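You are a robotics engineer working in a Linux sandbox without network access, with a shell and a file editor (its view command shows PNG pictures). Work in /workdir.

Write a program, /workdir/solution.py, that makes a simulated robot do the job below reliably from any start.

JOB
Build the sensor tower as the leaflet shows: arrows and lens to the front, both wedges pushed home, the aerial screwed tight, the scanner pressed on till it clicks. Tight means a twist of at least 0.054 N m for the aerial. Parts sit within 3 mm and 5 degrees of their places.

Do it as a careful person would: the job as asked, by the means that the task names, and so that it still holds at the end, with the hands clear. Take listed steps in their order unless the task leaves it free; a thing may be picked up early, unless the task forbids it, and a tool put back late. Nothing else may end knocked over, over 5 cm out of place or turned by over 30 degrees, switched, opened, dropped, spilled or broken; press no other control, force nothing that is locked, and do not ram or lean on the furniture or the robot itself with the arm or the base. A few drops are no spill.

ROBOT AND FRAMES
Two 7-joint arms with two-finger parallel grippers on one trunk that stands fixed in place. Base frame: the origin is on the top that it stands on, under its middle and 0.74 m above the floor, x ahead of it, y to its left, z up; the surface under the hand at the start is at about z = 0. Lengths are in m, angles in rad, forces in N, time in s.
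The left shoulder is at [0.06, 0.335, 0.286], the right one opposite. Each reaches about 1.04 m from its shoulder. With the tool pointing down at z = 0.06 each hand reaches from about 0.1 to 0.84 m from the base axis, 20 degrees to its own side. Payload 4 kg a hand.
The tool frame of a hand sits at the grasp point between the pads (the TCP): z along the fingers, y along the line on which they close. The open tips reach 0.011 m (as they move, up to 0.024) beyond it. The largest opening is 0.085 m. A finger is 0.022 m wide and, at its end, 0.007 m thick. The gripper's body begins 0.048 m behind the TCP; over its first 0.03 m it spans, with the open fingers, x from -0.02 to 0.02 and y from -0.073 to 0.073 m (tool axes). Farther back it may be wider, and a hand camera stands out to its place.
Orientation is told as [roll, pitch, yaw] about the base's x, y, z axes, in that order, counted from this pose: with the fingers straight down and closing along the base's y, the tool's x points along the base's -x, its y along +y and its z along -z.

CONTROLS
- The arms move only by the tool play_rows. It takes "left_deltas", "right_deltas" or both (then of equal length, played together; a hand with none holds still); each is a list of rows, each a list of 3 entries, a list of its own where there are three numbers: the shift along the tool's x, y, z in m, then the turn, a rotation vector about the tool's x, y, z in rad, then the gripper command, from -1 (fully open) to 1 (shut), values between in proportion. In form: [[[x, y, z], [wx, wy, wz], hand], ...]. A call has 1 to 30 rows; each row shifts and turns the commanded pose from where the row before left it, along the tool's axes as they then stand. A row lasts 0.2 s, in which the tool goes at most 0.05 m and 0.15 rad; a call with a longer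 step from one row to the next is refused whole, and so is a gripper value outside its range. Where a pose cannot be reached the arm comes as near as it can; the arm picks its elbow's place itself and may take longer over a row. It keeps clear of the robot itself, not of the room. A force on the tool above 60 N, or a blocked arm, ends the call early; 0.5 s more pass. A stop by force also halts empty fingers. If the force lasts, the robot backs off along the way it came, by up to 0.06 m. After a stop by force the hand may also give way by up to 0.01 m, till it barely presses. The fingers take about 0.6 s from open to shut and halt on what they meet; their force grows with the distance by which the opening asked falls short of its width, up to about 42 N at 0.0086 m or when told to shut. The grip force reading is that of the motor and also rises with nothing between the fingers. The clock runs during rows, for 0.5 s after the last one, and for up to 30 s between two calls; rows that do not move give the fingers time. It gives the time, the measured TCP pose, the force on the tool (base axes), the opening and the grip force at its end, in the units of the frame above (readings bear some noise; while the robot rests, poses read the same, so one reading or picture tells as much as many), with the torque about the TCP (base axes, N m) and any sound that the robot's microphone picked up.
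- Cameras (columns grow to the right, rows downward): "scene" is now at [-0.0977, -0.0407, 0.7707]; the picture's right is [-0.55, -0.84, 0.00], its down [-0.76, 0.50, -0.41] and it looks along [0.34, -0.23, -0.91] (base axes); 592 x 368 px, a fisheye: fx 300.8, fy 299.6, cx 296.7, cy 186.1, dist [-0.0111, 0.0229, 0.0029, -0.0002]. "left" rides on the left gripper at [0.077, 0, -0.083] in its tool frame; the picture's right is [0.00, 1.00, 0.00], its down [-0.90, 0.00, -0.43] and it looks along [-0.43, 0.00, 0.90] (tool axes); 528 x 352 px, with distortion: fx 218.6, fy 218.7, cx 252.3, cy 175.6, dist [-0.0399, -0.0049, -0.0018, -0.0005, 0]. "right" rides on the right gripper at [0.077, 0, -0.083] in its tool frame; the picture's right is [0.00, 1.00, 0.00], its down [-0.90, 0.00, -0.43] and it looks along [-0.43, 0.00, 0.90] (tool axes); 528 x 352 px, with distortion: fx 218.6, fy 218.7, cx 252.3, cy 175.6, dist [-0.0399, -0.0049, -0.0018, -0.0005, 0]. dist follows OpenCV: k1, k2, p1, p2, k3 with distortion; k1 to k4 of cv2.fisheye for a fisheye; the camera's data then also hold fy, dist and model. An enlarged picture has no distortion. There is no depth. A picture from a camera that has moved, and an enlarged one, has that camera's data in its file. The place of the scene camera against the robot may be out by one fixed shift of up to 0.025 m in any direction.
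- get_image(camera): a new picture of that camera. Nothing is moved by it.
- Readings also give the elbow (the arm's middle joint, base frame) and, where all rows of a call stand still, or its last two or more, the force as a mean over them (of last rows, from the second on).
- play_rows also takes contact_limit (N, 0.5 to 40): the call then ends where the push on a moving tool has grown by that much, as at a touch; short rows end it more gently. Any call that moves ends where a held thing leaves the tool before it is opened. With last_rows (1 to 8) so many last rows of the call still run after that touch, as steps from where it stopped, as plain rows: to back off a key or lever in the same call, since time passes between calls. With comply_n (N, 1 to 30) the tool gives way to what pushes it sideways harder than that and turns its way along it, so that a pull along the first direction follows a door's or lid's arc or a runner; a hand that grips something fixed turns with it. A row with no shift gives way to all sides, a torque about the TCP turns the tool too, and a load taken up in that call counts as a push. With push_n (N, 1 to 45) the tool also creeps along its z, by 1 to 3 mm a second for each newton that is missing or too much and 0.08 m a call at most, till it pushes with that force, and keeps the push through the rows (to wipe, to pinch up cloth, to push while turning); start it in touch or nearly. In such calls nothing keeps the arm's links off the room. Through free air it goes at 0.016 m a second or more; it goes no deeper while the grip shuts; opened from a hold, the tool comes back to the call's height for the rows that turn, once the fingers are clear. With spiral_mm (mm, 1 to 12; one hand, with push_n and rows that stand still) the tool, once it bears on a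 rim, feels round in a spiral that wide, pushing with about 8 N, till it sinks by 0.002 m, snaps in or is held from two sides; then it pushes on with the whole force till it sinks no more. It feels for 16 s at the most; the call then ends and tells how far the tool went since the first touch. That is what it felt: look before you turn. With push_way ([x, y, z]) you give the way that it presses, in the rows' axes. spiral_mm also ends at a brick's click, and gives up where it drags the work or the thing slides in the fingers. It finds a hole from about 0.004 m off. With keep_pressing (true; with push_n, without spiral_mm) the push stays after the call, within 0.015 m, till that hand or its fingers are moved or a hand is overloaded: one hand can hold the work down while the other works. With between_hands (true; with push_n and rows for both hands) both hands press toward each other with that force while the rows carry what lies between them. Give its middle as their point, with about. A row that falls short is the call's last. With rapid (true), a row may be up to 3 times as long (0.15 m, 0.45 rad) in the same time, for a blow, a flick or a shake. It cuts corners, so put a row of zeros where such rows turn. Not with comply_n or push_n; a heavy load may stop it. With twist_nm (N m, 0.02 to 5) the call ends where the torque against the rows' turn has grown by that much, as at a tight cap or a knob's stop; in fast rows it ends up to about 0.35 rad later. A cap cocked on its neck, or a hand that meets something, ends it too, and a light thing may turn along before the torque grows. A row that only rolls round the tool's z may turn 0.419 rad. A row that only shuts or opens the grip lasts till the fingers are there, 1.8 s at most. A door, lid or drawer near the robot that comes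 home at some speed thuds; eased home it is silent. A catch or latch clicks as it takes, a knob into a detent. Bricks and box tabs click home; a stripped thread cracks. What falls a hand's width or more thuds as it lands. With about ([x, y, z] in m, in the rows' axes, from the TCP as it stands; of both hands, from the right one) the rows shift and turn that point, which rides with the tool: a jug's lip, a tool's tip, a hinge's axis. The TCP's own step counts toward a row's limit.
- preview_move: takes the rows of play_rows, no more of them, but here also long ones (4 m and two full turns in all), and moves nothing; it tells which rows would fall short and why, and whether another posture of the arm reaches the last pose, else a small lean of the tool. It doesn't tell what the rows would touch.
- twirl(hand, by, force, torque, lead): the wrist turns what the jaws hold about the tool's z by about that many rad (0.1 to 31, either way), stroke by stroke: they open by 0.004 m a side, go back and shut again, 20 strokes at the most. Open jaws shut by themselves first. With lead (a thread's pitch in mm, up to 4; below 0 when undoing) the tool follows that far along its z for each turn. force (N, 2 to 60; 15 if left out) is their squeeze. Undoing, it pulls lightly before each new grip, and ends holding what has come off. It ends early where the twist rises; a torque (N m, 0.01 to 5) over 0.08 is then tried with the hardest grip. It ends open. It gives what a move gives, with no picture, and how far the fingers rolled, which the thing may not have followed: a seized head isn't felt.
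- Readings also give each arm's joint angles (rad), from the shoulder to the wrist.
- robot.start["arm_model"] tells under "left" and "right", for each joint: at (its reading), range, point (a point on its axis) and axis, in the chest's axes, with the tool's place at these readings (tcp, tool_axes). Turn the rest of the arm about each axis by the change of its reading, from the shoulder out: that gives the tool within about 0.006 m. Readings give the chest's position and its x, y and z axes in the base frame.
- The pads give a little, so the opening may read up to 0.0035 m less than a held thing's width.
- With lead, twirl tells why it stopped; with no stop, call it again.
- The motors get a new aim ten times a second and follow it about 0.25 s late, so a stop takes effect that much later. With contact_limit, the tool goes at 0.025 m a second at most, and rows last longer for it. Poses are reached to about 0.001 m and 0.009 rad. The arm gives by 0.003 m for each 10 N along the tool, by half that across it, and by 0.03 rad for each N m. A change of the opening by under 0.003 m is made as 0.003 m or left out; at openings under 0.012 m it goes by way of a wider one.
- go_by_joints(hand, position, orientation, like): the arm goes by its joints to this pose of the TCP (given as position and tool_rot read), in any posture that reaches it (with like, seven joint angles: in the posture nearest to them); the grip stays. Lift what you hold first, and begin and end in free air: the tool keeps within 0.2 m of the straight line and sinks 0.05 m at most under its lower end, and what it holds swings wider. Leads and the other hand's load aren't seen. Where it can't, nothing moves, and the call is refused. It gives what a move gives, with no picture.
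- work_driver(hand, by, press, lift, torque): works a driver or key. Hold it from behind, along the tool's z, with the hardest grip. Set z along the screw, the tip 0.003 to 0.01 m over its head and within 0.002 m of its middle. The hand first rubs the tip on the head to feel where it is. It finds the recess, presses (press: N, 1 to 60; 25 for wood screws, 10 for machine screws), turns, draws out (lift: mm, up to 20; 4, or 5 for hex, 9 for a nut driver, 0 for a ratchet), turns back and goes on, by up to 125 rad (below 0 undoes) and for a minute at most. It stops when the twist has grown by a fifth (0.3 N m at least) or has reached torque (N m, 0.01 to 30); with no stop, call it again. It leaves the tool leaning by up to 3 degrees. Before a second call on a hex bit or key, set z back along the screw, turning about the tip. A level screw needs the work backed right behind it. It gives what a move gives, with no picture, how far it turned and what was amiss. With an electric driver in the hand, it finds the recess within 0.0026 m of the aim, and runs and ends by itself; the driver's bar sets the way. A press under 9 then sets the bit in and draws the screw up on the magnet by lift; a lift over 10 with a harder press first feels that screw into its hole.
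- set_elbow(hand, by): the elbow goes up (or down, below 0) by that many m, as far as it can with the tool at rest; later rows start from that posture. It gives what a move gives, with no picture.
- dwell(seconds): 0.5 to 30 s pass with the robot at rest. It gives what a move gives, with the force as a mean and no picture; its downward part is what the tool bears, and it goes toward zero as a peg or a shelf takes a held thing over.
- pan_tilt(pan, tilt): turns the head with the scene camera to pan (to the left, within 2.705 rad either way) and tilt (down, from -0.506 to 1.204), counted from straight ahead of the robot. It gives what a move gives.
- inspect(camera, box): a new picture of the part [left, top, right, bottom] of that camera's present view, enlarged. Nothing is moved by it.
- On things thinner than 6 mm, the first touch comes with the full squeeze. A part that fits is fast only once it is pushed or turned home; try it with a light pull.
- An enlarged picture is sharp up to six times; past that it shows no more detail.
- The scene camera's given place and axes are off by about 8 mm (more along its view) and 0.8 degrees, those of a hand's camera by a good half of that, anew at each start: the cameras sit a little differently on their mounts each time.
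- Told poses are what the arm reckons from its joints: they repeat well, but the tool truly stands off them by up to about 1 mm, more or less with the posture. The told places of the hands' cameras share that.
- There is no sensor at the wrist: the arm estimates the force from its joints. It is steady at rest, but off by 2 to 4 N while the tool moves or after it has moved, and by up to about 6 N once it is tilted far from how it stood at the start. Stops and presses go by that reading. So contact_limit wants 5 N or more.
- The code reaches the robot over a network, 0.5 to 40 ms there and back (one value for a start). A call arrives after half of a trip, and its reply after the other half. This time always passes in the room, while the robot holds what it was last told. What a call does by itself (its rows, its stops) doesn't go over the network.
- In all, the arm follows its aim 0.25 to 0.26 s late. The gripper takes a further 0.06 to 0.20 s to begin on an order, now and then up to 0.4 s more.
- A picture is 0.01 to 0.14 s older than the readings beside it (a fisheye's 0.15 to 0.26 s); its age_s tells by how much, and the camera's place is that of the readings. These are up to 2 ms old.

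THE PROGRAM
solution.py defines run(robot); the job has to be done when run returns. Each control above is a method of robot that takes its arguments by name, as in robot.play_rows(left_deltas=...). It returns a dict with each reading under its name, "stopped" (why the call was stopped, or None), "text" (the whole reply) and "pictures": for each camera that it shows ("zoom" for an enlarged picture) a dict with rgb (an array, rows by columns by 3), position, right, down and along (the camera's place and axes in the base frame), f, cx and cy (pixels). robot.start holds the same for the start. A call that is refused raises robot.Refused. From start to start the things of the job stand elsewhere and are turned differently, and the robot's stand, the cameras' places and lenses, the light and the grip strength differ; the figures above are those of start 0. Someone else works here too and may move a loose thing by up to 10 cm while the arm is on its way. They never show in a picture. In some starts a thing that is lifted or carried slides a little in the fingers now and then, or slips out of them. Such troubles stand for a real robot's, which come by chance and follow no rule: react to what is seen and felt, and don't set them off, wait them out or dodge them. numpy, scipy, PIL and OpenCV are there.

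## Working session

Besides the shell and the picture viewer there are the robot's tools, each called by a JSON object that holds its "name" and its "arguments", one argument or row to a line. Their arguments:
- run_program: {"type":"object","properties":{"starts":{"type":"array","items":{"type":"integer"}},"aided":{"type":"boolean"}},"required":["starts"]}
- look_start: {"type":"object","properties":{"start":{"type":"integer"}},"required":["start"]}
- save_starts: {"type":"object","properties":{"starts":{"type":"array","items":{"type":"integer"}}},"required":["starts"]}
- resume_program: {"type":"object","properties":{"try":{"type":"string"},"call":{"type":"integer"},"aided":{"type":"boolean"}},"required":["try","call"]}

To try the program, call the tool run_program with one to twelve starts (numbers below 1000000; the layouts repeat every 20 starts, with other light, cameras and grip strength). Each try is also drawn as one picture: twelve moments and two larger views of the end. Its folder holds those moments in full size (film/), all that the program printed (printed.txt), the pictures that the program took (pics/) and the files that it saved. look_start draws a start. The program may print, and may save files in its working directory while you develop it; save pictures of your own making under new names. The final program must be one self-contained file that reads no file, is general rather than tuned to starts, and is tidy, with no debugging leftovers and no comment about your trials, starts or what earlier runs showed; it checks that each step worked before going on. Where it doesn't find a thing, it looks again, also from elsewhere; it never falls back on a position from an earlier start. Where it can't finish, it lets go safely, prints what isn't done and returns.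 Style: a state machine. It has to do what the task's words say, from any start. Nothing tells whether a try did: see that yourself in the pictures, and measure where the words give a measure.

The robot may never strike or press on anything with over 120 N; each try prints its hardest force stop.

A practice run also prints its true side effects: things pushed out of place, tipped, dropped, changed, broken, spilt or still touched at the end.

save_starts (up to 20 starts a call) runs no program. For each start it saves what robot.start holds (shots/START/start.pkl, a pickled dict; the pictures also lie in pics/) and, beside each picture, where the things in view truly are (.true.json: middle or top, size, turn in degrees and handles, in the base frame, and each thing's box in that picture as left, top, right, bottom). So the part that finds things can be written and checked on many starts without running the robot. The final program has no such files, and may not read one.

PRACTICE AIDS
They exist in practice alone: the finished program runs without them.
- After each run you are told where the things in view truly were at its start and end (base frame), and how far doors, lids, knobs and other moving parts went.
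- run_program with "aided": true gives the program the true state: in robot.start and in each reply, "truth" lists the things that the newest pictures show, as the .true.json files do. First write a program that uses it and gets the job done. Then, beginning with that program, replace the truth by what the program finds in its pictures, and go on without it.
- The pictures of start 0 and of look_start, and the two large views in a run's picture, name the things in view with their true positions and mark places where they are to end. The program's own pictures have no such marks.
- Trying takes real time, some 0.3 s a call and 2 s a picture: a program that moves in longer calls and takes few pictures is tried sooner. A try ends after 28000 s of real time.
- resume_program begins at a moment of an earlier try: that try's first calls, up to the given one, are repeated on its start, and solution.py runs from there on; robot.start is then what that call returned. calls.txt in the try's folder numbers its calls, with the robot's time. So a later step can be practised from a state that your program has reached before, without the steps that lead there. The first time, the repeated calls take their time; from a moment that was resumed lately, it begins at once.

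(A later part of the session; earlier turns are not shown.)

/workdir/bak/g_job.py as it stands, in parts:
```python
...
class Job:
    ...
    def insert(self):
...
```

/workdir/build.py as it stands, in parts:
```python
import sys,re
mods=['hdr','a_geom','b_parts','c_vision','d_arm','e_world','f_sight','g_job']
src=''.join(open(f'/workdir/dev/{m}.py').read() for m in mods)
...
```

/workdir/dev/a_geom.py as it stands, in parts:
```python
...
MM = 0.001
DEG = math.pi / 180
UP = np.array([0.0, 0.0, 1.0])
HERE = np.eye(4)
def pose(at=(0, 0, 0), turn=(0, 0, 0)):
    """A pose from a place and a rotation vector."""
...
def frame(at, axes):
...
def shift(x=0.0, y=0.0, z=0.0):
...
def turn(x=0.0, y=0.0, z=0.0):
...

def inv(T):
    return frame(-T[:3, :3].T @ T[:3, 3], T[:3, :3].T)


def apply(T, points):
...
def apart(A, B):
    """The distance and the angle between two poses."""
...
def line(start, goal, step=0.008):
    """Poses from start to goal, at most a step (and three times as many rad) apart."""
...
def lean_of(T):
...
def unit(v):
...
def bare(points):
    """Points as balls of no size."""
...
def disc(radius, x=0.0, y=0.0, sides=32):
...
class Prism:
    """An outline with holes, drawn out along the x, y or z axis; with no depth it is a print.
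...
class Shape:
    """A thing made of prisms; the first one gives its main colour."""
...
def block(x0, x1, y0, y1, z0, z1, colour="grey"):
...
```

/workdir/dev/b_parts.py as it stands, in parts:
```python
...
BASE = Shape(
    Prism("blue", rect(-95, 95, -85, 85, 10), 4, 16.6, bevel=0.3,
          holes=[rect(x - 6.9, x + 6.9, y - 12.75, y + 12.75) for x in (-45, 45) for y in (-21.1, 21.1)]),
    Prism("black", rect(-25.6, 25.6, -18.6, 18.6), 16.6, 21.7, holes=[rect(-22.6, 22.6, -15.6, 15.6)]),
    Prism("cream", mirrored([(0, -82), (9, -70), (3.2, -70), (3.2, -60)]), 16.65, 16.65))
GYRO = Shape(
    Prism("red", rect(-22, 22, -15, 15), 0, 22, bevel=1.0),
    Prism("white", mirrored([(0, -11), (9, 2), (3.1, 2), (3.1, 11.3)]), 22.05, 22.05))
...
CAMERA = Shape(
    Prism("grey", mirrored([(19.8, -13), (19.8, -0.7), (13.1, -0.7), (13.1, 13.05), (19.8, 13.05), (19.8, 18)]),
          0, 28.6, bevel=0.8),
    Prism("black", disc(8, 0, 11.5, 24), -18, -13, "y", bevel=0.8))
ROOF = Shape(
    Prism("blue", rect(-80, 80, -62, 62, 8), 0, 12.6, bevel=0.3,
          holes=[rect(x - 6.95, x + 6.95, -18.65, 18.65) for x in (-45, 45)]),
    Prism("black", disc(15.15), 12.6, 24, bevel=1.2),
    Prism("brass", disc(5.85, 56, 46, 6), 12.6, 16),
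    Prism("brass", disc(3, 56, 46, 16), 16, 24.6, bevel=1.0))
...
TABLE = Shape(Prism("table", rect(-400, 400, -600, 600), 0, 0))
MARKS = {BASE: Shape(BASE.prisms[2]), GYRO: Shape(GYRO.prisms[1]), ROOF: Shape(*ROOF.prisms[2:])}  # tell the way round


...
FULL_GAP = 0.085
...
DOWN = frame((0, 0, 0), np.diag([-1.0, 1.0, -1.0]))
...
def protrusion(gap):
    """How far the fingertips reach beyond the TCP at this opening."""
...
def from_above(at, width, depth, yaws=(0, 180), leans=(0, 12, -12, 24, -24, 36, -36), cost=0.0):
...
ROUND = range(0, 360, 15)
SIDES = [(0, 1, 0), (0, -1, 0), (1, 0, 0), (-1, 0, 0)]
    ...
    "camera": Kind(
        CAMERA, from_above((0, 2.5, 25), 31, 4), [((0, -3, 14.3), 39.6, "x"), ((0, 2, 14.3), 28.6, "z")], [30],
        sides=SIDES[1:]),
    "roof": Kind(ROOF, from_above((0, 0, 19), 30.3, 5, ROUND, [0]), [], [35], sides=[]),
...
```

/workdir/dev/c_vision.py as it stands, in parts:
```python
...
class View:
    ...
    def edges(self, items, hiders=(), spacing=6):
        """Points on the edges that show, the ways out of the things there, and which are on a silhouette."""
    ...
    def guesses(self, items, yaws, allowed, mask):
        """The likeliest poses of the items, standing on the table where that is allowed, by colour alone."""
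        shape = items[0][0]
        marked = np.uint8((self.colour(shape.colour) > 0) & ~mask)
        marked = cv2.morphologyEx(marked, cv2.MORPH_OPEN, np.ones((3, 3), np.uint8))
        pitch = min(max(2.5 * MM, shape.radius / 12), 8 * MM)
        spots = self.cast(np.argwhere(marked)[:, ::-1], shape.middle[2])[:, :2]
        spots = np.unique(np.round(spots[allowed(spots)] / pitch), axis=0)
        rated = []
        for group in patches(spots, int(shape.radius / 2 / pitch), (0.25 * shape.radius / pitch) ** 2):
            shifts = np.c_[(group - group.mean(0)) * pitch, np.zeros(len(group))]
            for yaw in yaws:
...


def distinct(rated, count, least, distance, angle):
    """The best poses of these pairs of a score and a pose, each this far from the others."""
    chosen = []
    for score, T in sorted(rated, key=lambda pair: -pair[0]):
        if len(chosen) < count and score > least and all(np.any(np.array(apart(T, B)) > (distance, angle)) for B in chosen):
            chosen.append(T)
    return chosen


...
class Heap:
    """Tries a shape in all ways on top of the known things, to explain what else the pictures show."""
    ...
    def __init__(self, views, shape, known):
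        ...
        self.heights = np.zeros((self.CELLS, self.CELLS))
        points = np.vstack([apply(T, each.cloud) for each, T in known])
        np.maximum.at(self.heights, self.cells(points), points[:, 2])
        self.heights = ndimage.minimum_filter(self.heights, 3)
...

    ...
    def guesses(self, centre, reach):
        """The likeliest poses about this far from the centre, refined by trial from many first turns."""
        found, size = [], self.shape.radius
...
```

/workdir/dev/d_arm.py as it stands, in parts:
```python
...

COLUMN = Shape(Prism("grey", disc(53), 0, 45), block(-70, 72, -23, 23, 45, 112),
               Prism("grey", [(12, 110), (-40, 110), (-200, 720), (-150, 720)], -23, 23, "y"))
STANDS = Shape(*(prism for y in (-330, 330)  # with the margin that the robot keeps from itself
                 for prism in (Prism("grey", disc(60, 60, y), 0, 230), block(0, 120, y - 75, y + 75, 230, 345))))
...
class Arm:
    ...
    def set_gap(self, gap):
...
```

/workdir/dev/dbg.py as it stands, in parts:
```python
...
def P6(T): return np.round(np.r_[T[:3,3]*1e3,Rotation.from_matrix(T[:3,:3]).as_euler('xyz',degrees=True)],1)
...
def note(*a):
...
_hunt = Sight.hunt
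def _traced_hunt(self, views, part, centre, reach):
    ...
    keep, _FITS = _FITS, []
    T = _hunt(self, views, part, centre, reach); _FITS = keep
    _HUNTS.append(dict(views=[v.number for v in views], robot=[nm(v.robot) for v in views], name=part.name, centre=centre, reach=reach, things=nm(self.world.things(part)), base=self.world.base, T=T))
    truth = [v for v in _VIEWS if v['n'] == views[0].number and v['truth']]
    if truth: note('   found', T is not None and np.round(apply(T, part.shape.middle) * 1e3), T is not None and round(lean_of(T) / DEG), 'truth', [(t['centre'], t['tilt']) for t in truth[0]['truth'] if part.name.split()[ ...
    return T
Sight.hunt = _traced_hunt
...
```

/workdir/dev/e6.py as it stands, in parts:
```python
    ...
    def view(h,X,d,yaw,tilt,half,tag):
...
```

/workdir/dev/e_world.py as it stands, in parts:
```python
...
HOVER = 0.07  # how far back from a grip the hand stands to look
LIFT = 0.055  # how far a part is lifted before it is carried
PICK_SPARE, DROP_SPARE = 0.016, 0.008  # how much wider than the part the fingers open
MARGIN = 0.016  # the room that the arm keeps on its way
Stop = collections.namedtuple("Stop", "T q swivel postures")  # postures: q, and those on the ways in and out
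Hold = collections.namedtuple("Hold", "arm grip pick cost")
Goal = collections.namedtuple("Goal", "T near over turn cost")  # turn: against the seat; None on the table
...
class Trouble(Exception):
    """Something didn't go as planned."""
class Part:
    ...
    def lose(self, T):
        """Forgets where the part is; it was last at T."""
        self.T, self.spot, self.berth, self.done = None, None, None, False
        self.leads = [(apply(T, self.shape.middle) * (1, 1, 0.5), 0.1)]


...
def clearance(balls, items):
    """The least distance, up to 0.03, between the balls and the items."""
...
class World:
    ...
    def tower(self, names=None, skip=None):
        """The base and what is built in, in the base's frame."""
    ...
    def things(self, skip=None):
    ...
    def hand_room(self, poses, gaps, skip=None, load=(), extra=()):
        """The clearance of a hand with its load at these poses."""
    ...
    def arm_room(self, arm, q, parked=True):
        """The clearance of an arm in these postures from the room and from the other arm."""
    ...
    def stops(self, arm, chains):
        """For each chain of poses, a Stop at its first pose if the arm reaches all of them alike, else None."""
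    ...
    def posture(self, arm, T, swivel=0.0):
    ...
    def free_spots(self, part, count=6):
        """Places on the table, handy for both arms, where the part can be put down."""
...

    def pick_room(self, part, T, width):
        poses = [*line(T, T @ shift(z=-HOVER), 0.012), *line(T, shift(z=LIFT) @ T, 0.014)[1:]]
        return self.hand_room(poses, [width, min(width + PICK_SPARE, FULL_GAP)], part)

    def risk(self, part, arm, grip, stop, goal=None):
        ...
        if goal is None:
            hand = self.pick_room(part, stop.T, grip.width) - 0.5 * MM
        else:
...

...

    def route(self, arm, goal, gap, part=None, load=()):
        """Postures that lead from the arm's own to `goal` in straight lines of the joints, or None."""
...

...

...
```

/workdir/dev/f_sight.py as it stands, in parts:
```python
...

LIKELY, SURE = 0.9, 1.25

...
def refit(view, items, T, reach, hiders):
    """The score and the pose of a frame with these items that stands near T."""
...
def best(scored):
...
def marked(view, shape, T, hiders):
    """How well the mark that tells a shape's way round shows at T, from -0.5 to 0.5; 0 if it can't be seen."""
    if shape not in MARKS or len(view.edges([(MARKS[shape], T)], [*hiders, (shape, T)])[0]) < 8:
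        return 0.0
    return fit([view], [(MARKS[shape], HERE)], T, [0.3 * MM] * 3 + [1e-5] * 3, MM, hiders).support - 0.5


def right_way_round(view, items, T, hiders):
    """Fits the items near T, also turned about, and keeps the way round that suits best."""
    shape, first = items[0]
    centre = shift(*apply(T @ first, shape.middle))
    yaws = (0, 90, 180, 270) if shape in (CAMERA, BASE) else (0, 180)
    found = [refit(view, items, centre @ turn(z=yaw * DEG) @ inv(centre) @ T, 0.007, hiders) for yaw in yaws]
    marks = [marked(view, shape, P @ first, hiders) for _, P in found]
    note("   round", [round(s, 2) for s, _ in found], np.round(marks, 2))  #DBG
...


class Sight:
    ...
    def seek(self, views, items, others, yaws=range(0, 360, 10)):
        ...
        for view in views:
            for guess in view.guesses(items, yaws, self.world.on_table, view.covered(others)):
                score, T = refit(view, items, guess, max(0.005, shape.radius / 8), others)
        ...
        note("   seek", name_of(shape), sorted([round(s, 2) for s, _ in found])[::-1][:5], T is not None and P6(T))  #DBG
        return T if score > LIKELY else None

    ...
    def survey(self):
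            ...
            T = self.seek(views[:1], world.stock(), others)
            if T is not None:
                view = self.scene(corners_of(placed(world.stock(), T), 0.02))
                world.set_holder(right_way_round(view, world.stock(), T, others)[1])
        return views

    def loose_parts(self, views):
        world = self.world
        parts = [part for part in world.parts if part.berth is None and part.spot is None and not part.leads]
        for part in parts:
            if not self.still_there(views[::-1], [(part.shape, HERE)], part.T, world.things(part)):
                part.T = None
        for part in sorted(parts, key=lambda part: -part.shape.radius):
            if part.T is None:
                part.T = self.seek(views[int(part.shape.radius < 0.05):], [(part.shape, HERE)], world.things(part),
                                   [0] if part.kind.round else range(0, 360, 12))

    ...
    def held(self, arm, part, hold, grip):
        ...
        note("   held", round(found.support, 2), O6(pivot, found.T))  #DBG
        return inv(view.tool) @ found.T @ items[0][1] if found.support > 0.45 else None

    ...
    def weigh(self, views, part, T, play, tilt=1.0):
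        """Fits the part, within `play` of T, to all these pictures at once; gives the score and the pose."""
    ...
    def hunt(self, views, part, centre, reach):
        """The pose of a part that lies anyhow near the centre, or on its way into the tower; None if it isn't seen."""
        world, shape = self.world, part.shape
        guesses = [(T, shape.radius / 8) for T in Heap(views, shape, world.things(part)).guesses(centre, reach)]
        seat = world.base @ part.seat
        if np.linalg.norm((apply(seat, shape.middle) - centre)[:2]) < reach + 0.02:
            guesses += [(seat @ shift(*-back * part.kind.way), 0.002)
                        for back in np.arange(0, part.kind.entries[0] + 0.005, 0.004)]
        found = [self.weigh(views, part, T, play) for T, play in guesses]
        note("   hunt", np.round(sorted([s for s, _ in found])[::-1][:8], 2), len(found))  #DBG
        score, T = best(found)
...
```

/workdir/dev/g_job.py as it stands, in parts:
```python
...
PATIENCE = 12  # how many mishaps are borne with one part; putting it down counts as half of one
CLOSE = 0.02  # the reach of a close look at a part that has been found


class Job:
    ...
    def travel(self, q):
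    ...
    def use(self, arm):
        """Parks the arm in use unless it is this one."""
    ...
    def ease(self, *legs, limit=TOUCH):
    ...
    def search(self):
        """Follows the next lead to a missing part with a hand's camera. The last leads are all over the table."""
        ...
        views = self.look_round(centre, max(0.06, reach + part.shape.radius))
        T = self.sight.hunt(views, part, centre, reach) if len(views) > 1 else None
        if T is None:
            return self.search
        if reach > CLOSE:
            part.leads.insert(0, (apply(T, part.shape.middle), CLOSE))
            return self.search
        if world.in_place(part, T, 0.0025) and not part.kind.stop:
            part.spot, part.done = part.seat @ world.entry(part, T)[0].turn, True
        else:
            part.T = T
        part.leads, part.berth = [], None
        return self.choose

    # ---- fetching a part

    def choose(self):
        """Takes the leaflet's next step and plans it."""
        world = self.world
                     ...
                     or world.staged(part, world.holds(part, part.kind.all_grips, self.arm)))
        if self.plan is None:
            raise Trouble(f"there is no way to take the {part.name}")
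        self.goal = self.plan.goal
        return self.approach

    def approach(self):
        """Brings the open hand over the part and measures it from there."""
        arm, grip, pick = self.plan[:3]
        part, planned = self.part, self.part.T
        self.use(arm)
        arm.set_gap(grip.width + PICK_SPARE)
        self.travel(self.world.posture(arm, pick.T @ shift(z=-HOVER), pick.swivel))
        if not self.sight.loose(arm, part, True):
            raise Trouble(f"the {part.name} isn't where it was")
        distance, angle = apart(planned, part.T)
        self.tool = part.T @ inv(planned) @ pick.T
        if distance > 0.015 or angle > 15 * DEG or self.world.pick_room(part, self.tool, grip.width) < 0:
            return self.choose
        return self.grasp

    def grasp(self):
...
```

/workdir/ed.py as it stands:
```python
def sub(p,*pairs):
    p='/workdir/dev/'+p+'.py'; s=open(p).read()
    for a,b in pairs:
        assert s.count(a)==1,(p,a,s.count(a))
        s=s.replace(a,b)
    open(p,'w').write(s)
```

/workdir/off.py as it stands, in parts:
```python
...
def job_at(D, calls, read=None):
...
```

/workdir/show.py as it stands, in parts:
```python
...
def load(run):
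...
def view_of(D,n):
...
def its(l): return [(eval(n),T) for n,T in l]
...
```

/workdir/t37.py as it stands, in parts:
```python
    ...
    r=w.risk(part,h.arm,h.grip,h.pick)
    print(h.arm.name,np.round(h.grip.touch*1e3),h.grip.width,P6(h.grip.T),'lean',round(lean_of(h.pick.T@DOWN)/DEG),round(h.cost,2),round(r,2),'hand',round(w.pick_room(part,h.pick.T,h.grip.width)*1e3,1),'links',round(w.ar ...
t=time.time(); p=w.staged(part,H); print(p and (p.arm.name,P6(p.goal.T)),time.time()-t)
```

```bash
cd /workdir && python - <<'E'
exec(open('ed.py').read())
sub('b_parts',
("""MARKS = {BASE: Shape(BASE.prisms[2]), GYRO: Shape(GYRO.prisms[1]), ROOF: Shape(*ROOF.prisms[2:])}  # tell the way round
""","""MARKS = {BASE: Shape(BASE.prisms[2]), GYRO: Shape(GYRO.prisms[1]), CAMERA: Shape(CAMERA.prisms[1]),
         ROOF: Shape(*ROOF.prisms[2:])}  # what tells a thing's way round
"""),
("""        CAMERA, from_above((0, 2.5, 25), 31, 4), [((0, -3, 14.3), 39.6, "x"), ((0, 2, 14.3), 28.6, "z")], [30],
        sides=SIDES[1:]),""","""        CAMERA, from_above((0, 2.5, 25), 31, 4),
        [((0, -3, 14.3), 39.6, "x"), ((0, 0, 11.5), 36, "y"), ((0, 2, 14.3), 28.6, "z")], [30], sides=SIDES[1:]),"""))
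sub('d_arm',
("""COLUMN = Shape(Prism("grey", disc(53), 0, 45), block(-70, 72, -23, 23, 45, 112),
               Prism("grey", [(12, 110), (-40, 110), (-200, 720), (-150, 720)], -23, 23, "y"))
""","""FOOT = Shape(Prism("grey", disc(53), 0, 45))
COLUMN = Shape(*FOOT.prisms, block(-70, 72, -23, 23, 45, 112),
               Prism("grey", [(12, 110), (-40, 110), (-200, 720), (-150, 720)], -23, 23, "y"))
"""))
sub('c_vision',
("""        points = np.vstack([apply(T, each.cloud) for each, T in known])
""","""        points = np.vstack([apply(T, (FOOT if each is COLUMN else each).cloud) for each, T in known])
"""))
sub('e_world',
("""MARGIN = 0.016  # the room that the arm keeps on its way
""","""MARGIN = 0.016  # the room that the arm keeps on its way
SHOVE = 0.05  # how far a part is pushed that can't be gripped where it lies
"""),
("""        self.leads = [(apply(T, self.shape.middle) * (1, 1, 0.5), 0.1)]
""","""        self.leads = [(np.minimum(apply(T, self.shape.middle), (1, 1, 0.06)), 0.1)]
"""),
("""    def pick_room(self, part, T, width):
        poses = [*line(T, T @ shift(z=-HOVER), 0.012), *line(T, shift(z=LIFT) @ T, 0.014)[1:]]
        return self.hand_room(poses, [width, min(width + PICK_SPARE, FULL_GAP)], part)
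""","""    def opening(self, part, T, width):
        \"\"\"How wide the fingers open for a pick at T, and the room that they have. In a tight place they open less.\"\"\"
        poses = [*line(T, T @ shift(z=-HOVER), 0.012), *line(T, shift(z=LIFT) @ T, 0.014)[1:]]
        for spare, most in ((PICK_SPARE, math.inf), (TIGHT_SPARE, 0.002)):
            gap = min(width + spare, FULL_GAP)
            room = min(most, self.hand_room(poses, [width, gap], part))
            if room > 0.002:
                break
        return gap, room
"""),
("PICK_SPARE, DROP_SPARE = 0.016, 0.008  #","PICK_SPARE, TIGHT_SPARE, DROP_SPARE = 0.016, 0.006, 0.008  #"),
("self.pick_room(part, stop.T, grip.width) - 0.5 * MM","self.opening(part, stop.T, grip.width)[1] - 0.5 * MM"),
("""    def route(self, arm, goal""","""    def shove(self, part):
        \"\"\"An arm, a Stop and a last pose for a push with the shut fingers that frees a hemmed-in part, or None.\"\"\"
        points, others, pushes = apply(part.T, part.shape.wire), self.things(part), []
        middle, spot = apply(part.T, part.shape.middle), self.free_spots(part)[0][0]
        leans = [HERE] + [pose(turn=side * 30 * DEG) for side in np.array(SIDES)]
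        for yaw in np.arange(0, 360, 15) * DEG:
            way = turn(z=yaw)[:3, 0]
            rooms = [clearance(bare(points + gone * way), others) for gone in np.linspace(0, SHOVE, 8)]
            cost = 3 * np.linalg.norm((middle + SHOVE * way)[:2] - spot) - 30 * rooms[-1]
            if min(rooms) > min(rooms[0], 0) - 0.003:
                for lean, roll in itertools.product(leans, range(0, 360, 90)):
                    T = turn(z=yaw) @ lean @ turn(z=roll * DEG) @ DOWN @ shift(z=-protrusion(0))
                    T = shift(*middle[:2], points[:, 2].min() + 0.003 + 0.012 * math.sin(lean_of(lean))) @ T
                    pushes.append((cost + lean_of(lean), T, way))
        for _, T, way in sorted(pushes, key=lambda push: push[0]):
            start = shift(*-way * (((middle - points) @ way).max() + 0.02)) @ T
            end = shift(*way * (SHOVE + 0.01)) @ start
            chain = [start, start @ shift(z=-HOVER), end, end @ shift(z=-HOVER)]
            if (self.hand_room(line(*chain[:2]), [0]) > MM
                    and self.hand_room(line(start, end) + line(*chain[2:]), [0], part) > MM):
                for arm in self.arms:
                    stop = self.stops(arm, [chain])[0]
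                    if stop and self.arm_room(arm, stop.postures) > 0.005:
                        return arm, stop, end
        return None

    def route(self, arm, goal"""))
sub('f_sight',
("LIKELY, SURE = 0.9, 1.25","LIKELY, SURE, PROVEN = 0.9, 1.25, 1.55"),
("return inv(view.tool) @ found.T @ items[0][1] if found.support > 0.45 else None","return inv(view.tool) @ found.T @ items[0][1] if max(found.support, slid.support) > 0.45 else None"),
("""        \"\"\"The pose of a part that lies anyhow near the centre, or on its way into the tower; None if it isn't seen.\"\"\"
""","""        \"\"\"The score and the pose of a part that lies anyhow near the centre, or on its way into the tower.\"\"\"
"""),
("""        if T is not None:
            axes = np.vstack([T[:3, :3].T, -T[:3, :3].T])
            middle = shift(*apply(T, shape.middle))
            level = middle @ pose(turn=np.cross(axes[axes[:, 2].argmax()], UP)) @ inv(middle) @ T
            finer = [self.weigh(views, part, T, 0.002), self.weigh(views, part, level, 0.002, 0.01)]
            note("   finer", [(round(s, 2), P6(P)) for s, P in finer])  #DBG
            score, T = finer[int(finer[1][0] > finer[0][0] - 0.05)]
        if score < SURE:
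            return None
        if part.kind.round:
            z = T[:3, 2]
            y = unit(np.cross(UP, z) if abs(z[2]) < 0.99 else np.cross(z, (1, 0, 0)))
            T = frame(T[:3, 3], np.c_[np.cross(y, z), y, z])
        return T
""","""        if T is None:
            return score, T
        twins = [T @ about(shape.middle, math.pi * axis) for axis in (np.zeros(3), *np.eye(3))]
        note("   twins", [round(self.weigh(views, part, P, 0.002)[0], 2) for P in twins])  #DBG
        score, T = best(self.weigh(views, part, P, 0.002) for P in twins)
        axes = np.vstack([T[:3, :3].T, -T[:3, :3].T])
        level = about(apply(T, shape.middle), np.cross(axes[axes[:, 2].argmax()], UP)) @ T
        finer = [self.weigh(views, part, T, 0.002), self.weigh(views, part, level, 0.002, 0.01)]
        note("   finer", [(round(s, 2), P6(P)) for s, P in finer])  #DBG
        score, T = finer[int(finer[1][0] > finer[0][0] - 0.05)]
        if part.kind.round:
            z = T[:3, 2]
            y = unit(np.cross(UP, z) if abs(z[2]) < 0.99 else np.cross(z, (1, 0, 0)))
            T = frame(T[:3, 3], np.c_[np.cross(y, z), y, z])
        return score, T
"""),
("""    centre = shift(*apply(T @ first, shape.middle))
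    yaws = (0, 90, 180, 270) if shape in (CAMERA, BASE) else (0, 180)
    found = [refit(view, items, centre @ turn(z=yaw * DEG) @ inv(centre) @ T, 0.007, hiders) for yaw in yaws]
""","""    centre = apply(T @ first, shape.middle)
    yaws = (0, 90, 180, 270) if shape in (CAMERA, BASE) else (0, 180)
    found = [refit(view, items, about(centre, yaw * DEG * UP) @ T, 0.007, hiders) for yaw in yaws]
"""))
sub('a_geom',
("""def inv(T):""","""def about(point, by):
    \"\"\"A turn by a rotation vector about a point.\"\"\"
    return pose(point, by) @ shift(*-point)


def inv(T):"""))
sub('g_job',
("""        T = self.sight.hunt(views, part, centre, reach) if len(views) > 1 else None
        if T is None:
            return self.search
        if reach > CLOSE:
            part.leads.insert(0, (apply(T, part.shape.middle), CLOSE))
            return self.search
""","""        score, T = self.sight.hunt(views, part, centre, reach) if len(views) > 1 else (0, None)
        if reach > CLOSE and score > (LIKELY + SURE) / 2:
            part.leads.insert(0, (apply(T, part.shape.middle), CLOSE))
        if reach > CLOSE or score < PROVEN:
            return self.search
"""),
("""        if self.plan is None:
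            raise Trouble(f"there is no way to take the {part.name}")
        self.goal = self.plan.goal
        return self.approach
""","""        if self.plan is None:
            return self.shove
        self.goal = self.plan.goal
        return self.approach

    def shove(self):
        \"\"\"Pushes a part that can't be gripped where it lies towards the open.\"\"\"
        part = self.part
        push = self.world.shove(part)
        if push is None:
            raise Trouble(f"there is no way to take the {part.name}")
        arm, start, end = push
        self.use(arm)
        arm.set_gap(0)
        self.travel(self.world.posture(arm, start.T @ shift(z=-HOVER), start.swivel))
        self.ease((start.T, 0.004), (end, 0.003), (end @ shift(z=-HOVER), 0.005))
        self.mishaps[part] += 1
        part.lose(end @ inv(start.T) @ part.T)
        return self.survey
"""),
("""        arm.set_gap(grip.width + PICK_SPARE)
""","""        arm.set_gap(self.world.opening(part, pick.T, grip.width)[0])
"""),
("""        if distance > 0.015 or angle > 15 * DEG or self.world.pick_room(part, self.tool, grip.width) < 0:
            return self.choose
""","""        gap, room = self.world.opening(part, self.tool, grip.width)
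        if distance > 0.015 or angle > 15 * DEG or room < 0 or gap < arm.gap - 0.005:
            self.mishaps[part] += 0.5
            return self.choose
"""))
sub('dbg',
("""    T = _hunt(self, views, part, centre, reach); _FITS = keep""","""    score, T = _hunt(self, views, part, centre, reach); _FITS = keep"""),
("""for t in truth[0]['truth'] if part.name.split()[-1] in t['name'] and 'holder' not in t['name']])
    return T""","""for t in truth[0]['truth'] if part.name.split()[-1] in t['name'] and 'holder' not in t['name']])
    return score, T"""))
E
sed -i 's/w.pick_room(part,h.pick.T,h.grip.width)/w.opening(part,h.pick.T,h.grip.width)[1]/' t37.py
cat >> t37.py <<'E'
t=time.time(); s=w.shove(part); print('shove',s and (s[0].name,P6(s[1].T),P6(s[2])),time.time()-t)
E
python t37.py 026_start101 374 | tail -2; python t37.py 026_start116 281 | tail -2
cat > t39.py <<'E'
# replay hunts
exec(open('/workdir/off.py').read())
D=load(sys.argv[1])
for k in map(int,sys.argv[2:]):
    h=D['hunts'][k]; calls=max(s['calls'] for s in D['states'] if s['calls']<=h['views'][0])
    job=job_at(D,calls); w=job.world; w.base=h['base']; part=[p for p in w.parts if p.name==h['name']][0]
    views=[view_of(D,n) for n in h['views']]
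    for v,r in zip(views,h['robot']): v.robot=its(r)
    print(k,h['name'],h['views'],h['reach']); _hunt(job.sight,views,part,h['centre'],h['reach'])
E
python t39.py 026_start101 0 15 16 17 18 19 20 | cut -c1-200
```

```text
('left', array([ 400. , -335.7,   19.8,   90. ,   90. ,    0. ])) 11.952667951583862
shove ('left', array([184.5, -30.6,  28.3, 180. ,   0. , 150. ]), array([154.5, -82.6,  28.3, 180. ,   0. , 150. ])) 0.2492682933807373
None 20.234450101852417
shove None 0.2958059310913086
0 front panel [157, 159, 161] 0.1
   heap [0.97 0.82 0.72 0.54 0.51 0.49 0.45 0.43 0.42 0.4 ]
   hunt [1.24 1.23 1.22 1.2  1.19 1.19 1.16 1.15] 39
   twins [(1.22), (1.21), (1.22), (1.22)]
   finer [((1.22), array([208.8, 102.3,  18.2,   0. ,  -0.6,  78.5])), ((1.22), array([208.5, 102.8,  18.2,   0. ,  -0. ,  78.4]))]
15 front panel [283, 285, 287] 0.15
   heap [0.8  0.34 0.27 0.24 0.16 0.12 0.11 0.1  0.09 0.09]
   hunt [1.95 1.27 1.2  1.15 1.11 1.01 0.98 0.91] 20
   twins [(1.95), (1.4), (1.4), (1.96)]
   finer [((1.95), array([126. ,  27.3,   5.6,  91. ,   0.4, -58.8])), ((1.93), array([125.9,  27.4,   5.1,  90. ,   0. , -58.7]))]
16 front panel [290, 292, 294] 0.02
   heap [1.02 0.88 0.59 0.57 0.54 0.41 0.4  0.39 0.38 0.33]
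   hunt [1.93 1.92 1.92 1.92 1.91 1.91 1.91 1.31] 20
   twins [(1.92), (1.3), (1.3), (1.91)]
   finer [((1.92), array([126.7,  26.3,   5.3, -89.6,  -0. , 121.3])), ((1.91), array([126.7,  26.3,   5.5, -90. ,  -0. , 121.3]))]
17 camera [363, 365, 367] 0.1
   heap [0.53 0.51 0.39 0.38 0.37 0.36 0.34 0.33 0.33 0.32]
   hunt [1.88 1.77 1.46 1.32 1.29 1.22 1.18 1.14] 20
   twins [(1.88), (1.01), (1.78), (0.87)]
   finer [((1.88), array([163.3, -68.1,  28. , 179.3,   0.3, 132.8])), ((1.91), array([163.4, -68.1,  28. , 180. ,   0. , 132.6]))]
18 camera [370, 372, 374] 0.02
   heap [0.51 0.39 0.38 0.36 0.34 0.32 0.3  0.29 0.28 0.28]
   hunt [2.03 1.87 1.23 1.23 1.15 1.08 0.93 0.79] 20
   twins [(2.03), (0.81), (1.87), (0.6)]
   finer [((2.04), array([162.9, -67.9,  29.5, 179.6,   0.1, 132.7])), ((2.03), array([163. , -67.9,  29.5, 180. ,   0. , 132.7]))]
19 camera [386, 388, 390] 0.1
   heap [0.5  0.48 0.39 0.37 0.34 0.34 0.33 0.3  0.27 0.26]
   hunt [1.86 1.75 1.75 1.33 1.25 1.18 1.17 1.16] 20
   twins [(1.89), (0.91), (1.74), (0.93)]
   finer [((1.89), array([163.7, -67.7,  -0.1,   1.4,  -0.4, -47.2])), ((1.86), array([163.2, -68. ,  -0.2,   0. ,  -0. , -47. ]))]
20 camera [393, 395, 397] 0.02
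   heap [0.51 0.47 0.38 0.37 0.34 0.32 0.3  0.29 0.28 0.27]
   hunt [2.02 1.86 1.17 1.15 1.15 1.12 1.11 0.94] 20
   twins [(2.02), (0.78), (1.87), (0.66)]
   finer [((2.02), array([162.7, -67.9,  29.7, 179.6,  -0.1, 132.8])), ((2.01), array([162.8, -67.9,  29.7, 180. ,  -0. , 132.8]))]<sys>:0: UserWarning: Gimbal lock detected. Setting third angle to zero since it is not possible to uniquely determine all angles.
```

```bash
cd /workdir && python - <<'E'
exec(open('ed.py').read())
sub('c_vision',
("""    \"\"\"The best poses of these pairs of a score and a pose, each this far from the others.\"\"\"
    chosen = []
    for score, T in sorted(rated, key=lambda pair: -pair[0]):
        if len(chosen) < count and score > least and all(np.any(np.array(apart(T, B)) > (distance, angle)) for B in chosen):
            chosen.append(T)
    return chosen
""","""    \"\"\"The best of these pairs of a score and a pose, each this far from the others.\"\"\"
    chosen = []
    for score, T in sorted(rated, key=lambda pair: -pair[0]):
        if len(chosen) < count and score > least:
            if all(np.any(np.array(apart(T, B)) > (distance, angle)) for _, B in chosen):
                chosen.append((score, T))
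    return chosen
"""),
("""The likeliest poses of the items, standing on the table where that is allowed, by colour alone.""","""The best scores and poses of the items, standing on the table where that is allowed, by colour alone."""),
("""The likeliest poses about this far from the centre, refined by trial from many first turns.""","""The best scores and poses about this far from the centre, refined by trial from many first turns."""))
sub('f_sight',
("for guess in view.guesses(","for _, guess in view.guesses("),
("""        guesses = [(T, shape.radius / 8) for T in Heap(views, shape, world.things(part)).guesses(centre, reach)]
""","""        heap = Heap(views, shape, world.things(part))
        guesses = [(T, shape.radius / 8, colour / 2) for colour, T in heap.guesses(centre, reach)]
"""),
("""            guesses += [(seat @ shift(*-back * part.kind.way), 0.002)
""","""            guesses += [(seat @ shift(*-back * part.kind.way), 0.002, 0.0)
"""),
("""        found = [self.weigh(views, part, T, play) for T, play in guesses]
""","""        found = [(self.weigh(views, part, T, play), bonus) for T, play, bonus in guesses]
        found = [(score + bonus, T) for (score, T), bonus in found]
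"""))
sub('g_job',("score > (LIKELY + SURE) / 2","score > LIKELY"))
sub('e_world',
("""        leans = [HERE] + [pose(turn=side * 30 * DEG) for side in np.array(SIDES)]
        for yaw in np.arange(0, 360, 15) * DEG:
            way = turn(z=yaw)[:3, 0]
""","""        chance = np.random.default_rng(0)
        for yaw in ROUND:
            way, side = turn(z=yaw * DEG)[:3, :2].T
"""),
("""            if min(rooms) > min(rooms[0], 0) - 0.003:
                for lean, roll in itertools.product(leans, range(0, 360, 90)):
                    T = turn(z=yaw) @ lean @ turn(z=roll * DEG) @ DOWN @ shift(z=-protrusion(0))
                    T = shift(*middle[:2], points[:, 2].min() + 0.003 + 0.012 * math.sin(lean_of(lean))) @ T
                    pushes.append((cost + lean_of(lean), T, way))
        for _, T, way in sorted(pushes, key=lambda push: push[0]):
            start = shift(*-way * (((middle - points) @ way).max() + 0.02)) @ T
            end = shift(*way * (SHOVE + 0.01)) @ start
""","""            if min(rooms) < min(rooms[0], 0) - 0.003:
                continue
            for aside, x, y, roll in chance.normal(0, (0.15, 0.25, 0.25, 9), (100, 4)):
                tip = middle + aside * np.ptp(points @ side) * side - (((middle - points) @ way).max() + 0.02) * way
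                tip[2] = points[:, 2].min() + 0.003 + 0.012 * math.hypot(x, y)
                start = pose(tip, (x, y, 0)) @ turn(z=roll) @ DOWN @ shift(z=-protrusion(0))
                pushes.append((cost + 3 * abs(aside) + math.hypot(x, y), start, way))
        for _, start, way in sorted(pushes, key=lambda push: push[0]):
            end = shift(*way * (SHOVE + 0.01)) @ start
"""))
E
python t37.py 026_start101 374 2>&1| tail -1; python t37.py 026_start116 281 | tail -1; python t39.py 026_start101 0 | cut -c1-200; cat t35.py
```

```text
shove ('left', array([185.3, -30.4,  28.9, 178.1,   2.2, -41.7]), array([155.3, -82.3,  28.9, 178.1,   2.2, -41.7])) 0.26489686965942383
shove ('left', array([ 371.1,  164.5,   27.9, -173.7,    3.1,  -58.7]), array([ 371.1,  104.5,   27.9, -173.7,    3.1,  -58.7])) 0.21474862098693848
0 front panel [157, 159, 161] 0.1
   heap [0.97 0.82 0.72 0.54 0.51 0.49 0.45 0.43 0.42 0.4 ]
   hunt [1.45 1.44 1.42 1.4  1.39 1.37 1.36 1.36] 39
   twins [(0.96), (0.38), (0.38), (0.96)]
   finer [((0.96), array([108.9,  26.5,   0.5,  45.4,   0.5, -53.1])), ((0.55), array([115.1,  30.9,  20.1,  85.6,   0.1, -53. ]))]
# planning-only test of recoveries: random rests at random free places
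exec(open('off.py').read())
rn2=np.random.default_rng(5)
seed=int(sys.argv[1]); rng=np.random.default_rng(seed)
runs=['025_start10','025_start15','025_start17','024_start6','024_start7']
DD={r:load(r) for r in runs}
def setq(job,arm,q):
    T=arm.chain.forward(q[None])[0][0]; r=job.link.reply=dict(job.link.reply)
    r[arm.name+'_joint angles']=q; r[arm.name+'_position']=T[:3,3]; r[arm.name+'_tool_rot']=Rotation.from_matrix((T@DOWN)[:3,:3]).as_euler('xyz')
_route=World.route
def route(self,arm,goal,gap,part=None,load=()):
    t=time.time(); r=_route(self,arm,goal,gap,part,load)
    if r is None or time.time()-t>5:
        print('   route',r and len(r),'%.0fs'%(time.time()-t),[(q.round(2),P6(arm.chain.forward(q[None])[0][0])[:3],round(self.hand_room(arm.chain.forward(q[None])[0],[gap],part,load)*1e3),round(self.arm_room(arm,q[None],False)*1e3)) for q in (arm.q,goal)])
        if r is None: pickle.dump((run,calls,[ (p.T,p.spot,p.berth) for p in self.parts],job.link.reply,arm.name,goal,gap,part and part.name,[T for _,T in load]),open(f'/tmp/route_{seed}_{trial}.pkl','wb'))
    return r
World.route=route
for trial in range(int(sys.argv[2])):
    run=runs[rng.integers(len(runs))]; D=DD[run]
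    S=[s for s in D['states'] if not all(p['done'] for p in s['parts'])]
    calls=S[rng.integers(len(S))]['calls']; job=job_at(D,calls); w=job.world
    part=next(p for p in w.parts if not p.done)
    if part.shape is ROOF: continue
    part.berth=None; part.spot=None
    lies=part.kind.lies+([resting(WEDGE,(0.67,0,-0.74))] if part.shape is WEDGE else [])
    if part.shape is AERIAL: lies=part.kind.rests[1:]
    if part.shape is SCANNER: lies=part.kind.rests[1:]
    if part.shape in (WALL,REAR,FRONT): lies=part.kind.rests[1:3]
    k=rng.integers(len(lies))
    while True:
        T=flat(*(w.base[:2,3]+rng.normal(0,0.17,2)),0,rng.uniform(0,6.3))@lies[k]
        if clearance(bare(apply(T,part.shape.wire)),w.things(part)+[(STANDS,HERE)])>0.003 and w.on_table(T[None,:2,3])[0] and T[0,3]>0.03: break
    if len(sys.argv)>3 and str(trial) not in sys.argv[3:]: continue
    part.T=T; job.arm=None
    for a in job.arms: setq(job,a,a.PARKED)
    out=f"{trial} {run[-7:]} {part.name} up={np.round(T[2,:3]).astype(int)} at {np.round(T[:2,3],2)}:"; t0=time.time()
    for step in range(6):
        try: job.choose()
        except Trouble as e: out+=' NOPLAN'; break
        plan=job.plan; arm=plan.arm; g=plan.grip
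        if job.arm and job.arm is not arm:
            r0=w.route(job.arm,job.arm.PARKED,0.05); setq(job,job.arm,job.arm.PARKED); out+=' NOPARK'*(r0 is None)
        job.arm=arm
        q=w.posture(arm,plan.pick.T@shift(z=-HOVER),plan.pick.swivel); r1=w.route(arm,q,min(FULL_GAP,g.width+PICK_SPARE))
        setq(job,arm,w.posture(arm,shift(z=LIFT)@plan.pick.T,plan.pick.swivel)); part.T=None
        r2=w.route(arm,w.posture(arm,plan.goal.over@g.T,plan.place.swivel),g.width,part,[(part.shape,inv(g.T))])
        out+=f" [{arm.name[0]} w{g.width*1e3:.0f} {lean_of(plan.pick.T@DOWN)/DEG:.0f}>{lean_of(plan.place.T@DOWN)/DEG:.0f} r{len(r1) if r1 else 'NONE'},{len(r2) if r2 else 'NONE'}]"
        setq(job,arm,w.posture(arm,plan.place.T@shift(z=-HOVER),plan.place.swivel))
        if plan.goal.turn is not None: break
        part.T=shift(*rn2.normal(0,0.001,2),rn2.normal(0,0.0005))@shift(*plan.goal.T[:3,3])@turn(z=rn2.normal(0,0.03))@shift(*-plan.goal.T[:3,3])@plan.goal.T
    print(out,f"{time.time()-t0:.0f}s",flush=True)
```

```bash
cd /workdir && python - <<'E'
exec(open('ed.py').read())
sub('f_sight',("""        if T is None:
            return score, T
        twins""","""        if T is None or reach > CLOSE:
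            return score, T
        twins"""),
("LIKELY, SURE, PROVEN = 0.9, 1.25, 1.55\n","LIKELY, SURE, PROVEN = 0.9, 1.25, 1.55\nCLOSE = 0.02  # the reach of a close look at a part that has been found\n"))
sub('g_job',("CLOSE = 0.02  # the reach of a close look at a part that has been found\n",""))
E
cat > t40.py <<'E'
exec(open('/workdir/off.py').read())
import re
for d in sorted(glob.glob('runs/02[456]_*')):
    L=open(d+'/notes.txt').read()
    m=re.search(r'== approach camera call (\d+).*?#(\d+) view',L,re.S)
    if not m: continue
    D=load(d[5:]); job=job_at(D,int(m[1])); w=job.world; part=w.parts[5]
    v=view_of(D,int(m[2])); F=[f for f in D['fits'] if f['n']==int(m[2])]; hid=its(F[0]['hiders'])
    print(d[5:],end=''); s,T=right_way_round(v,[(CAMERA,HERE)],part.T,hid)
    # the sits view
    m=re.search(r'== verify camera call (\d+).*?#(\d+) view',L,re.S)
    if m:
        v=view_of(D,int(m[2])); F=[f for f in D['fits'] if f['n']==int(m[2])]; f=F[-1]
        print('       sits mark %.2f'%marked(v,CAMERA,f['T']@f['items'][0][1],its(f['hiders'])))
E
python t40.py 2>&1 | cut -c1-150
```

```text
024_start6   round [(1.66), (0.77), (0.49), (0.84)] [-0.   -0.37 -0.48  0.  ]
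       sits mark 0.00
024_start7   round [(1.84), (0.99), (0.52), (0.83)] [ 0.02  0.   -0.23 -0.35]
       sits mark 0.06
025_start10   round [(1.68), (0.86), (0.49), (0.7)] [-0.03  0.   -0.   -0.43]
       sits mark 0.10
025_start13   round [(1.7), (0.69), (0.45), (0.92)] [-0.02 -0.27 -0.26  0.  ]
       sits mark 0.00
025_start15   round [(1.78), (0.95), (0.52), (0.73)] [ 0.02  0.   -0.09 -0.4 ]
       sits mark 0.00
025_start16   round [(1.9), (0.79), (0.55), (1.01)] [ 0.02 -0.42 -0.27  0.  ]
       sits mark 0.00
025_start17   round [(1.8), (0.78), (0.54), (0.98)] [ 0.03 -0.37 -0.24  0.  ]
       sits mark 0.00
025_start8   round [(1.59), (0.56), (0.35), (0.68)] [ 0.04 -0.39 -0.42  0.  ]
026_start101   round [(1.77), (0.93), (0.52), (1.01)] [ 0.01  0.   -0.21 -0.03]
       sits mark 0.00
026_start103   round [(1.74), (0.86), (0.47), (0.83)] [ 0.01  0.   -0.09 -0.4 ]
       sits mark 0.05
026_start108   round [(1.71), (0.7), (0.51), (0.9)] [-0.03 -0.4  -0.01  0.  ]
       sits mark 0.00
026_start113   round [(1.51), (0.66), (0.4), (0.82)] [ 0.01 -0.21 -0.36  0.  ]
       sits mark 0.00
026_start114   round [(1.82), (0.71), (0.43), (1.01)] [-0.02 -0.38 -0.4   0.  ]
       sits mark 0.00
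026_start118   round [(1.83), (0.86), (0.52), (0.87)] [ 0.04 -0.26 -0.4   0.  ]
       sits mark 0.00
026_start119   round [(1.7), (0.77), (1.0), (0.62)] [ 0.   -0.21 -0.26 -0.06]
       sits mark 0.00
```

```bash
cd /workdir && python - <<'E'
exec(open('ed.py').read())
sub('f_sight',("""    if shape not in MARKS or len(view.edges([(MARKS[shape], T)], [*hiders, (shape, T)])[0]) < 8:
""","""    hiders = [*hiders, (shape, T)]
    if shape not in MARKS or len(view.edges([(MARKS[shape], T)], hiders)[0]) < 8:
"""))
E
python t40.py 2>&1 | cut -c1-150 | grep -v "sits mark 0.00"; python t39.py 026_start101 18 20 | grep twins;  grep -h -A12 "== approach \(gyro\|roof\)" runs/026*/notes.txt | grep round | head -20
```

```text
024_start6   round [(1.66), (0.77), (0.49), (0.84)] [ 0.43 -0.36 -0.48  0.  ]
024_start7   round [(1.84), (0.99), (0.52), (0.83)] [ 0.46  0.   -0.1  -0.39]
       sits mark -0.50
025_start10   round [(1.68), (0.86), (0.49), (0.7)] [ 0.42  0.    0.16 -0.43]
       sits mark 0.50
025_start13   round [(1.7), (0.69), (0.45), (0.92)] [ 0.42 -0.25 -0.21  0.  ]
025_start15   round [(1.78), (0.95), (0.52), (0.73)] [ 0.5   0.    0.01 -0.4 ]
025_start16   round [(1.9), (0.79), (0.55), (1.01)] [ 0.39 -0.42 -0.16  0.  ]
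025_start17   round [(1.8), (0.78), (0.54), (0.98)] [ 0.47 -0.35  0.04  0.  ]
025_start8   round [(1.59), (0.56), (0.35), (0.68)] [ 0.48 -0.39 -0.47  0.  ]
026_start101   round [(1.77), (0.93), (0.52), (1.01)] [ 0.5   0.   -0.16 -0.01]
026_start103   round [(1.74), (0.86), (0.47), (0.83)] [ 0.47  0.   -0.03 -0.4 ]
       sits mark 0.50
026_start108   round [(1.71), (0.7), (0.51), (0.9)] [ 0.5  -0.4   0.07  0.  ]
026_start113   round [(1.51), (0.66), (0.4), (0.82)] [ 0.44 -0.22 -0.35  0.  ]
026_start114   round [(1.82), (0.71), (0.43), (1.01)] [ 0.44 -0.41 -0.37  0.  ]
026_start118   round [(1.83), (0.86), (0.52), (0.87)] [ 0.45 -0.26 -0.49  0.  ]
026_start119   round [(1.7), (0.77), (1.0), (0.62)] [ 0.   -0.1  -0.26 -0.05]
   twins [(2.02), (0.81), (1.78), (0.65)]
   twins [(2.0), (0.78), (1.75), (0.73)]
   round [(1.72), (1.66)] [ 0.5  -0.34]
   round [(1.81), (1.87)] [0.41 0.  ]
   round [(1.48), (1.35)] [ 0.5  -0.32]
   round [(1.86), (1.53)] [ 0.   -0.47]
   round [(1.87), (1.75)] [ 0.5  -0.39]
   round [(1.89), (1.91)] [0.48 0.  ]
   round [(1.71), (1.62)] [ 0.5  -0.19]
   round [(1.66), (1.57)] [ 0.39 -0.35]
   round [(1.84), (1.75)] [ 0.5  -0.31]
   round [(1.79), (1.85)] [0.19 0.  ]
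   round [(1.82), (1.73)] [ 0.5  -0.31]
   round [(1.52), (1.41)] [ 0.5  -0.33]
   round [(1.61), (1.54)] [ 0.5  -0.26]
   round [(1.77), (1.59)] [ 0.01 -0.4 ]
   round [(1.74), (1.63)] [ 0.5  -0.38]
   round [(1.87), (1.57)] [ 0.33 -0.46]
```

```bash
cd /workdir && cp -r dev bak/dev_1330 && python build.py "{'p':0.15,'camera':0.5,'aerial':0.4,'wedge':0.25,'seed':4,'base':['rear panel','aerial']}"
```

```text
2298 lines
```

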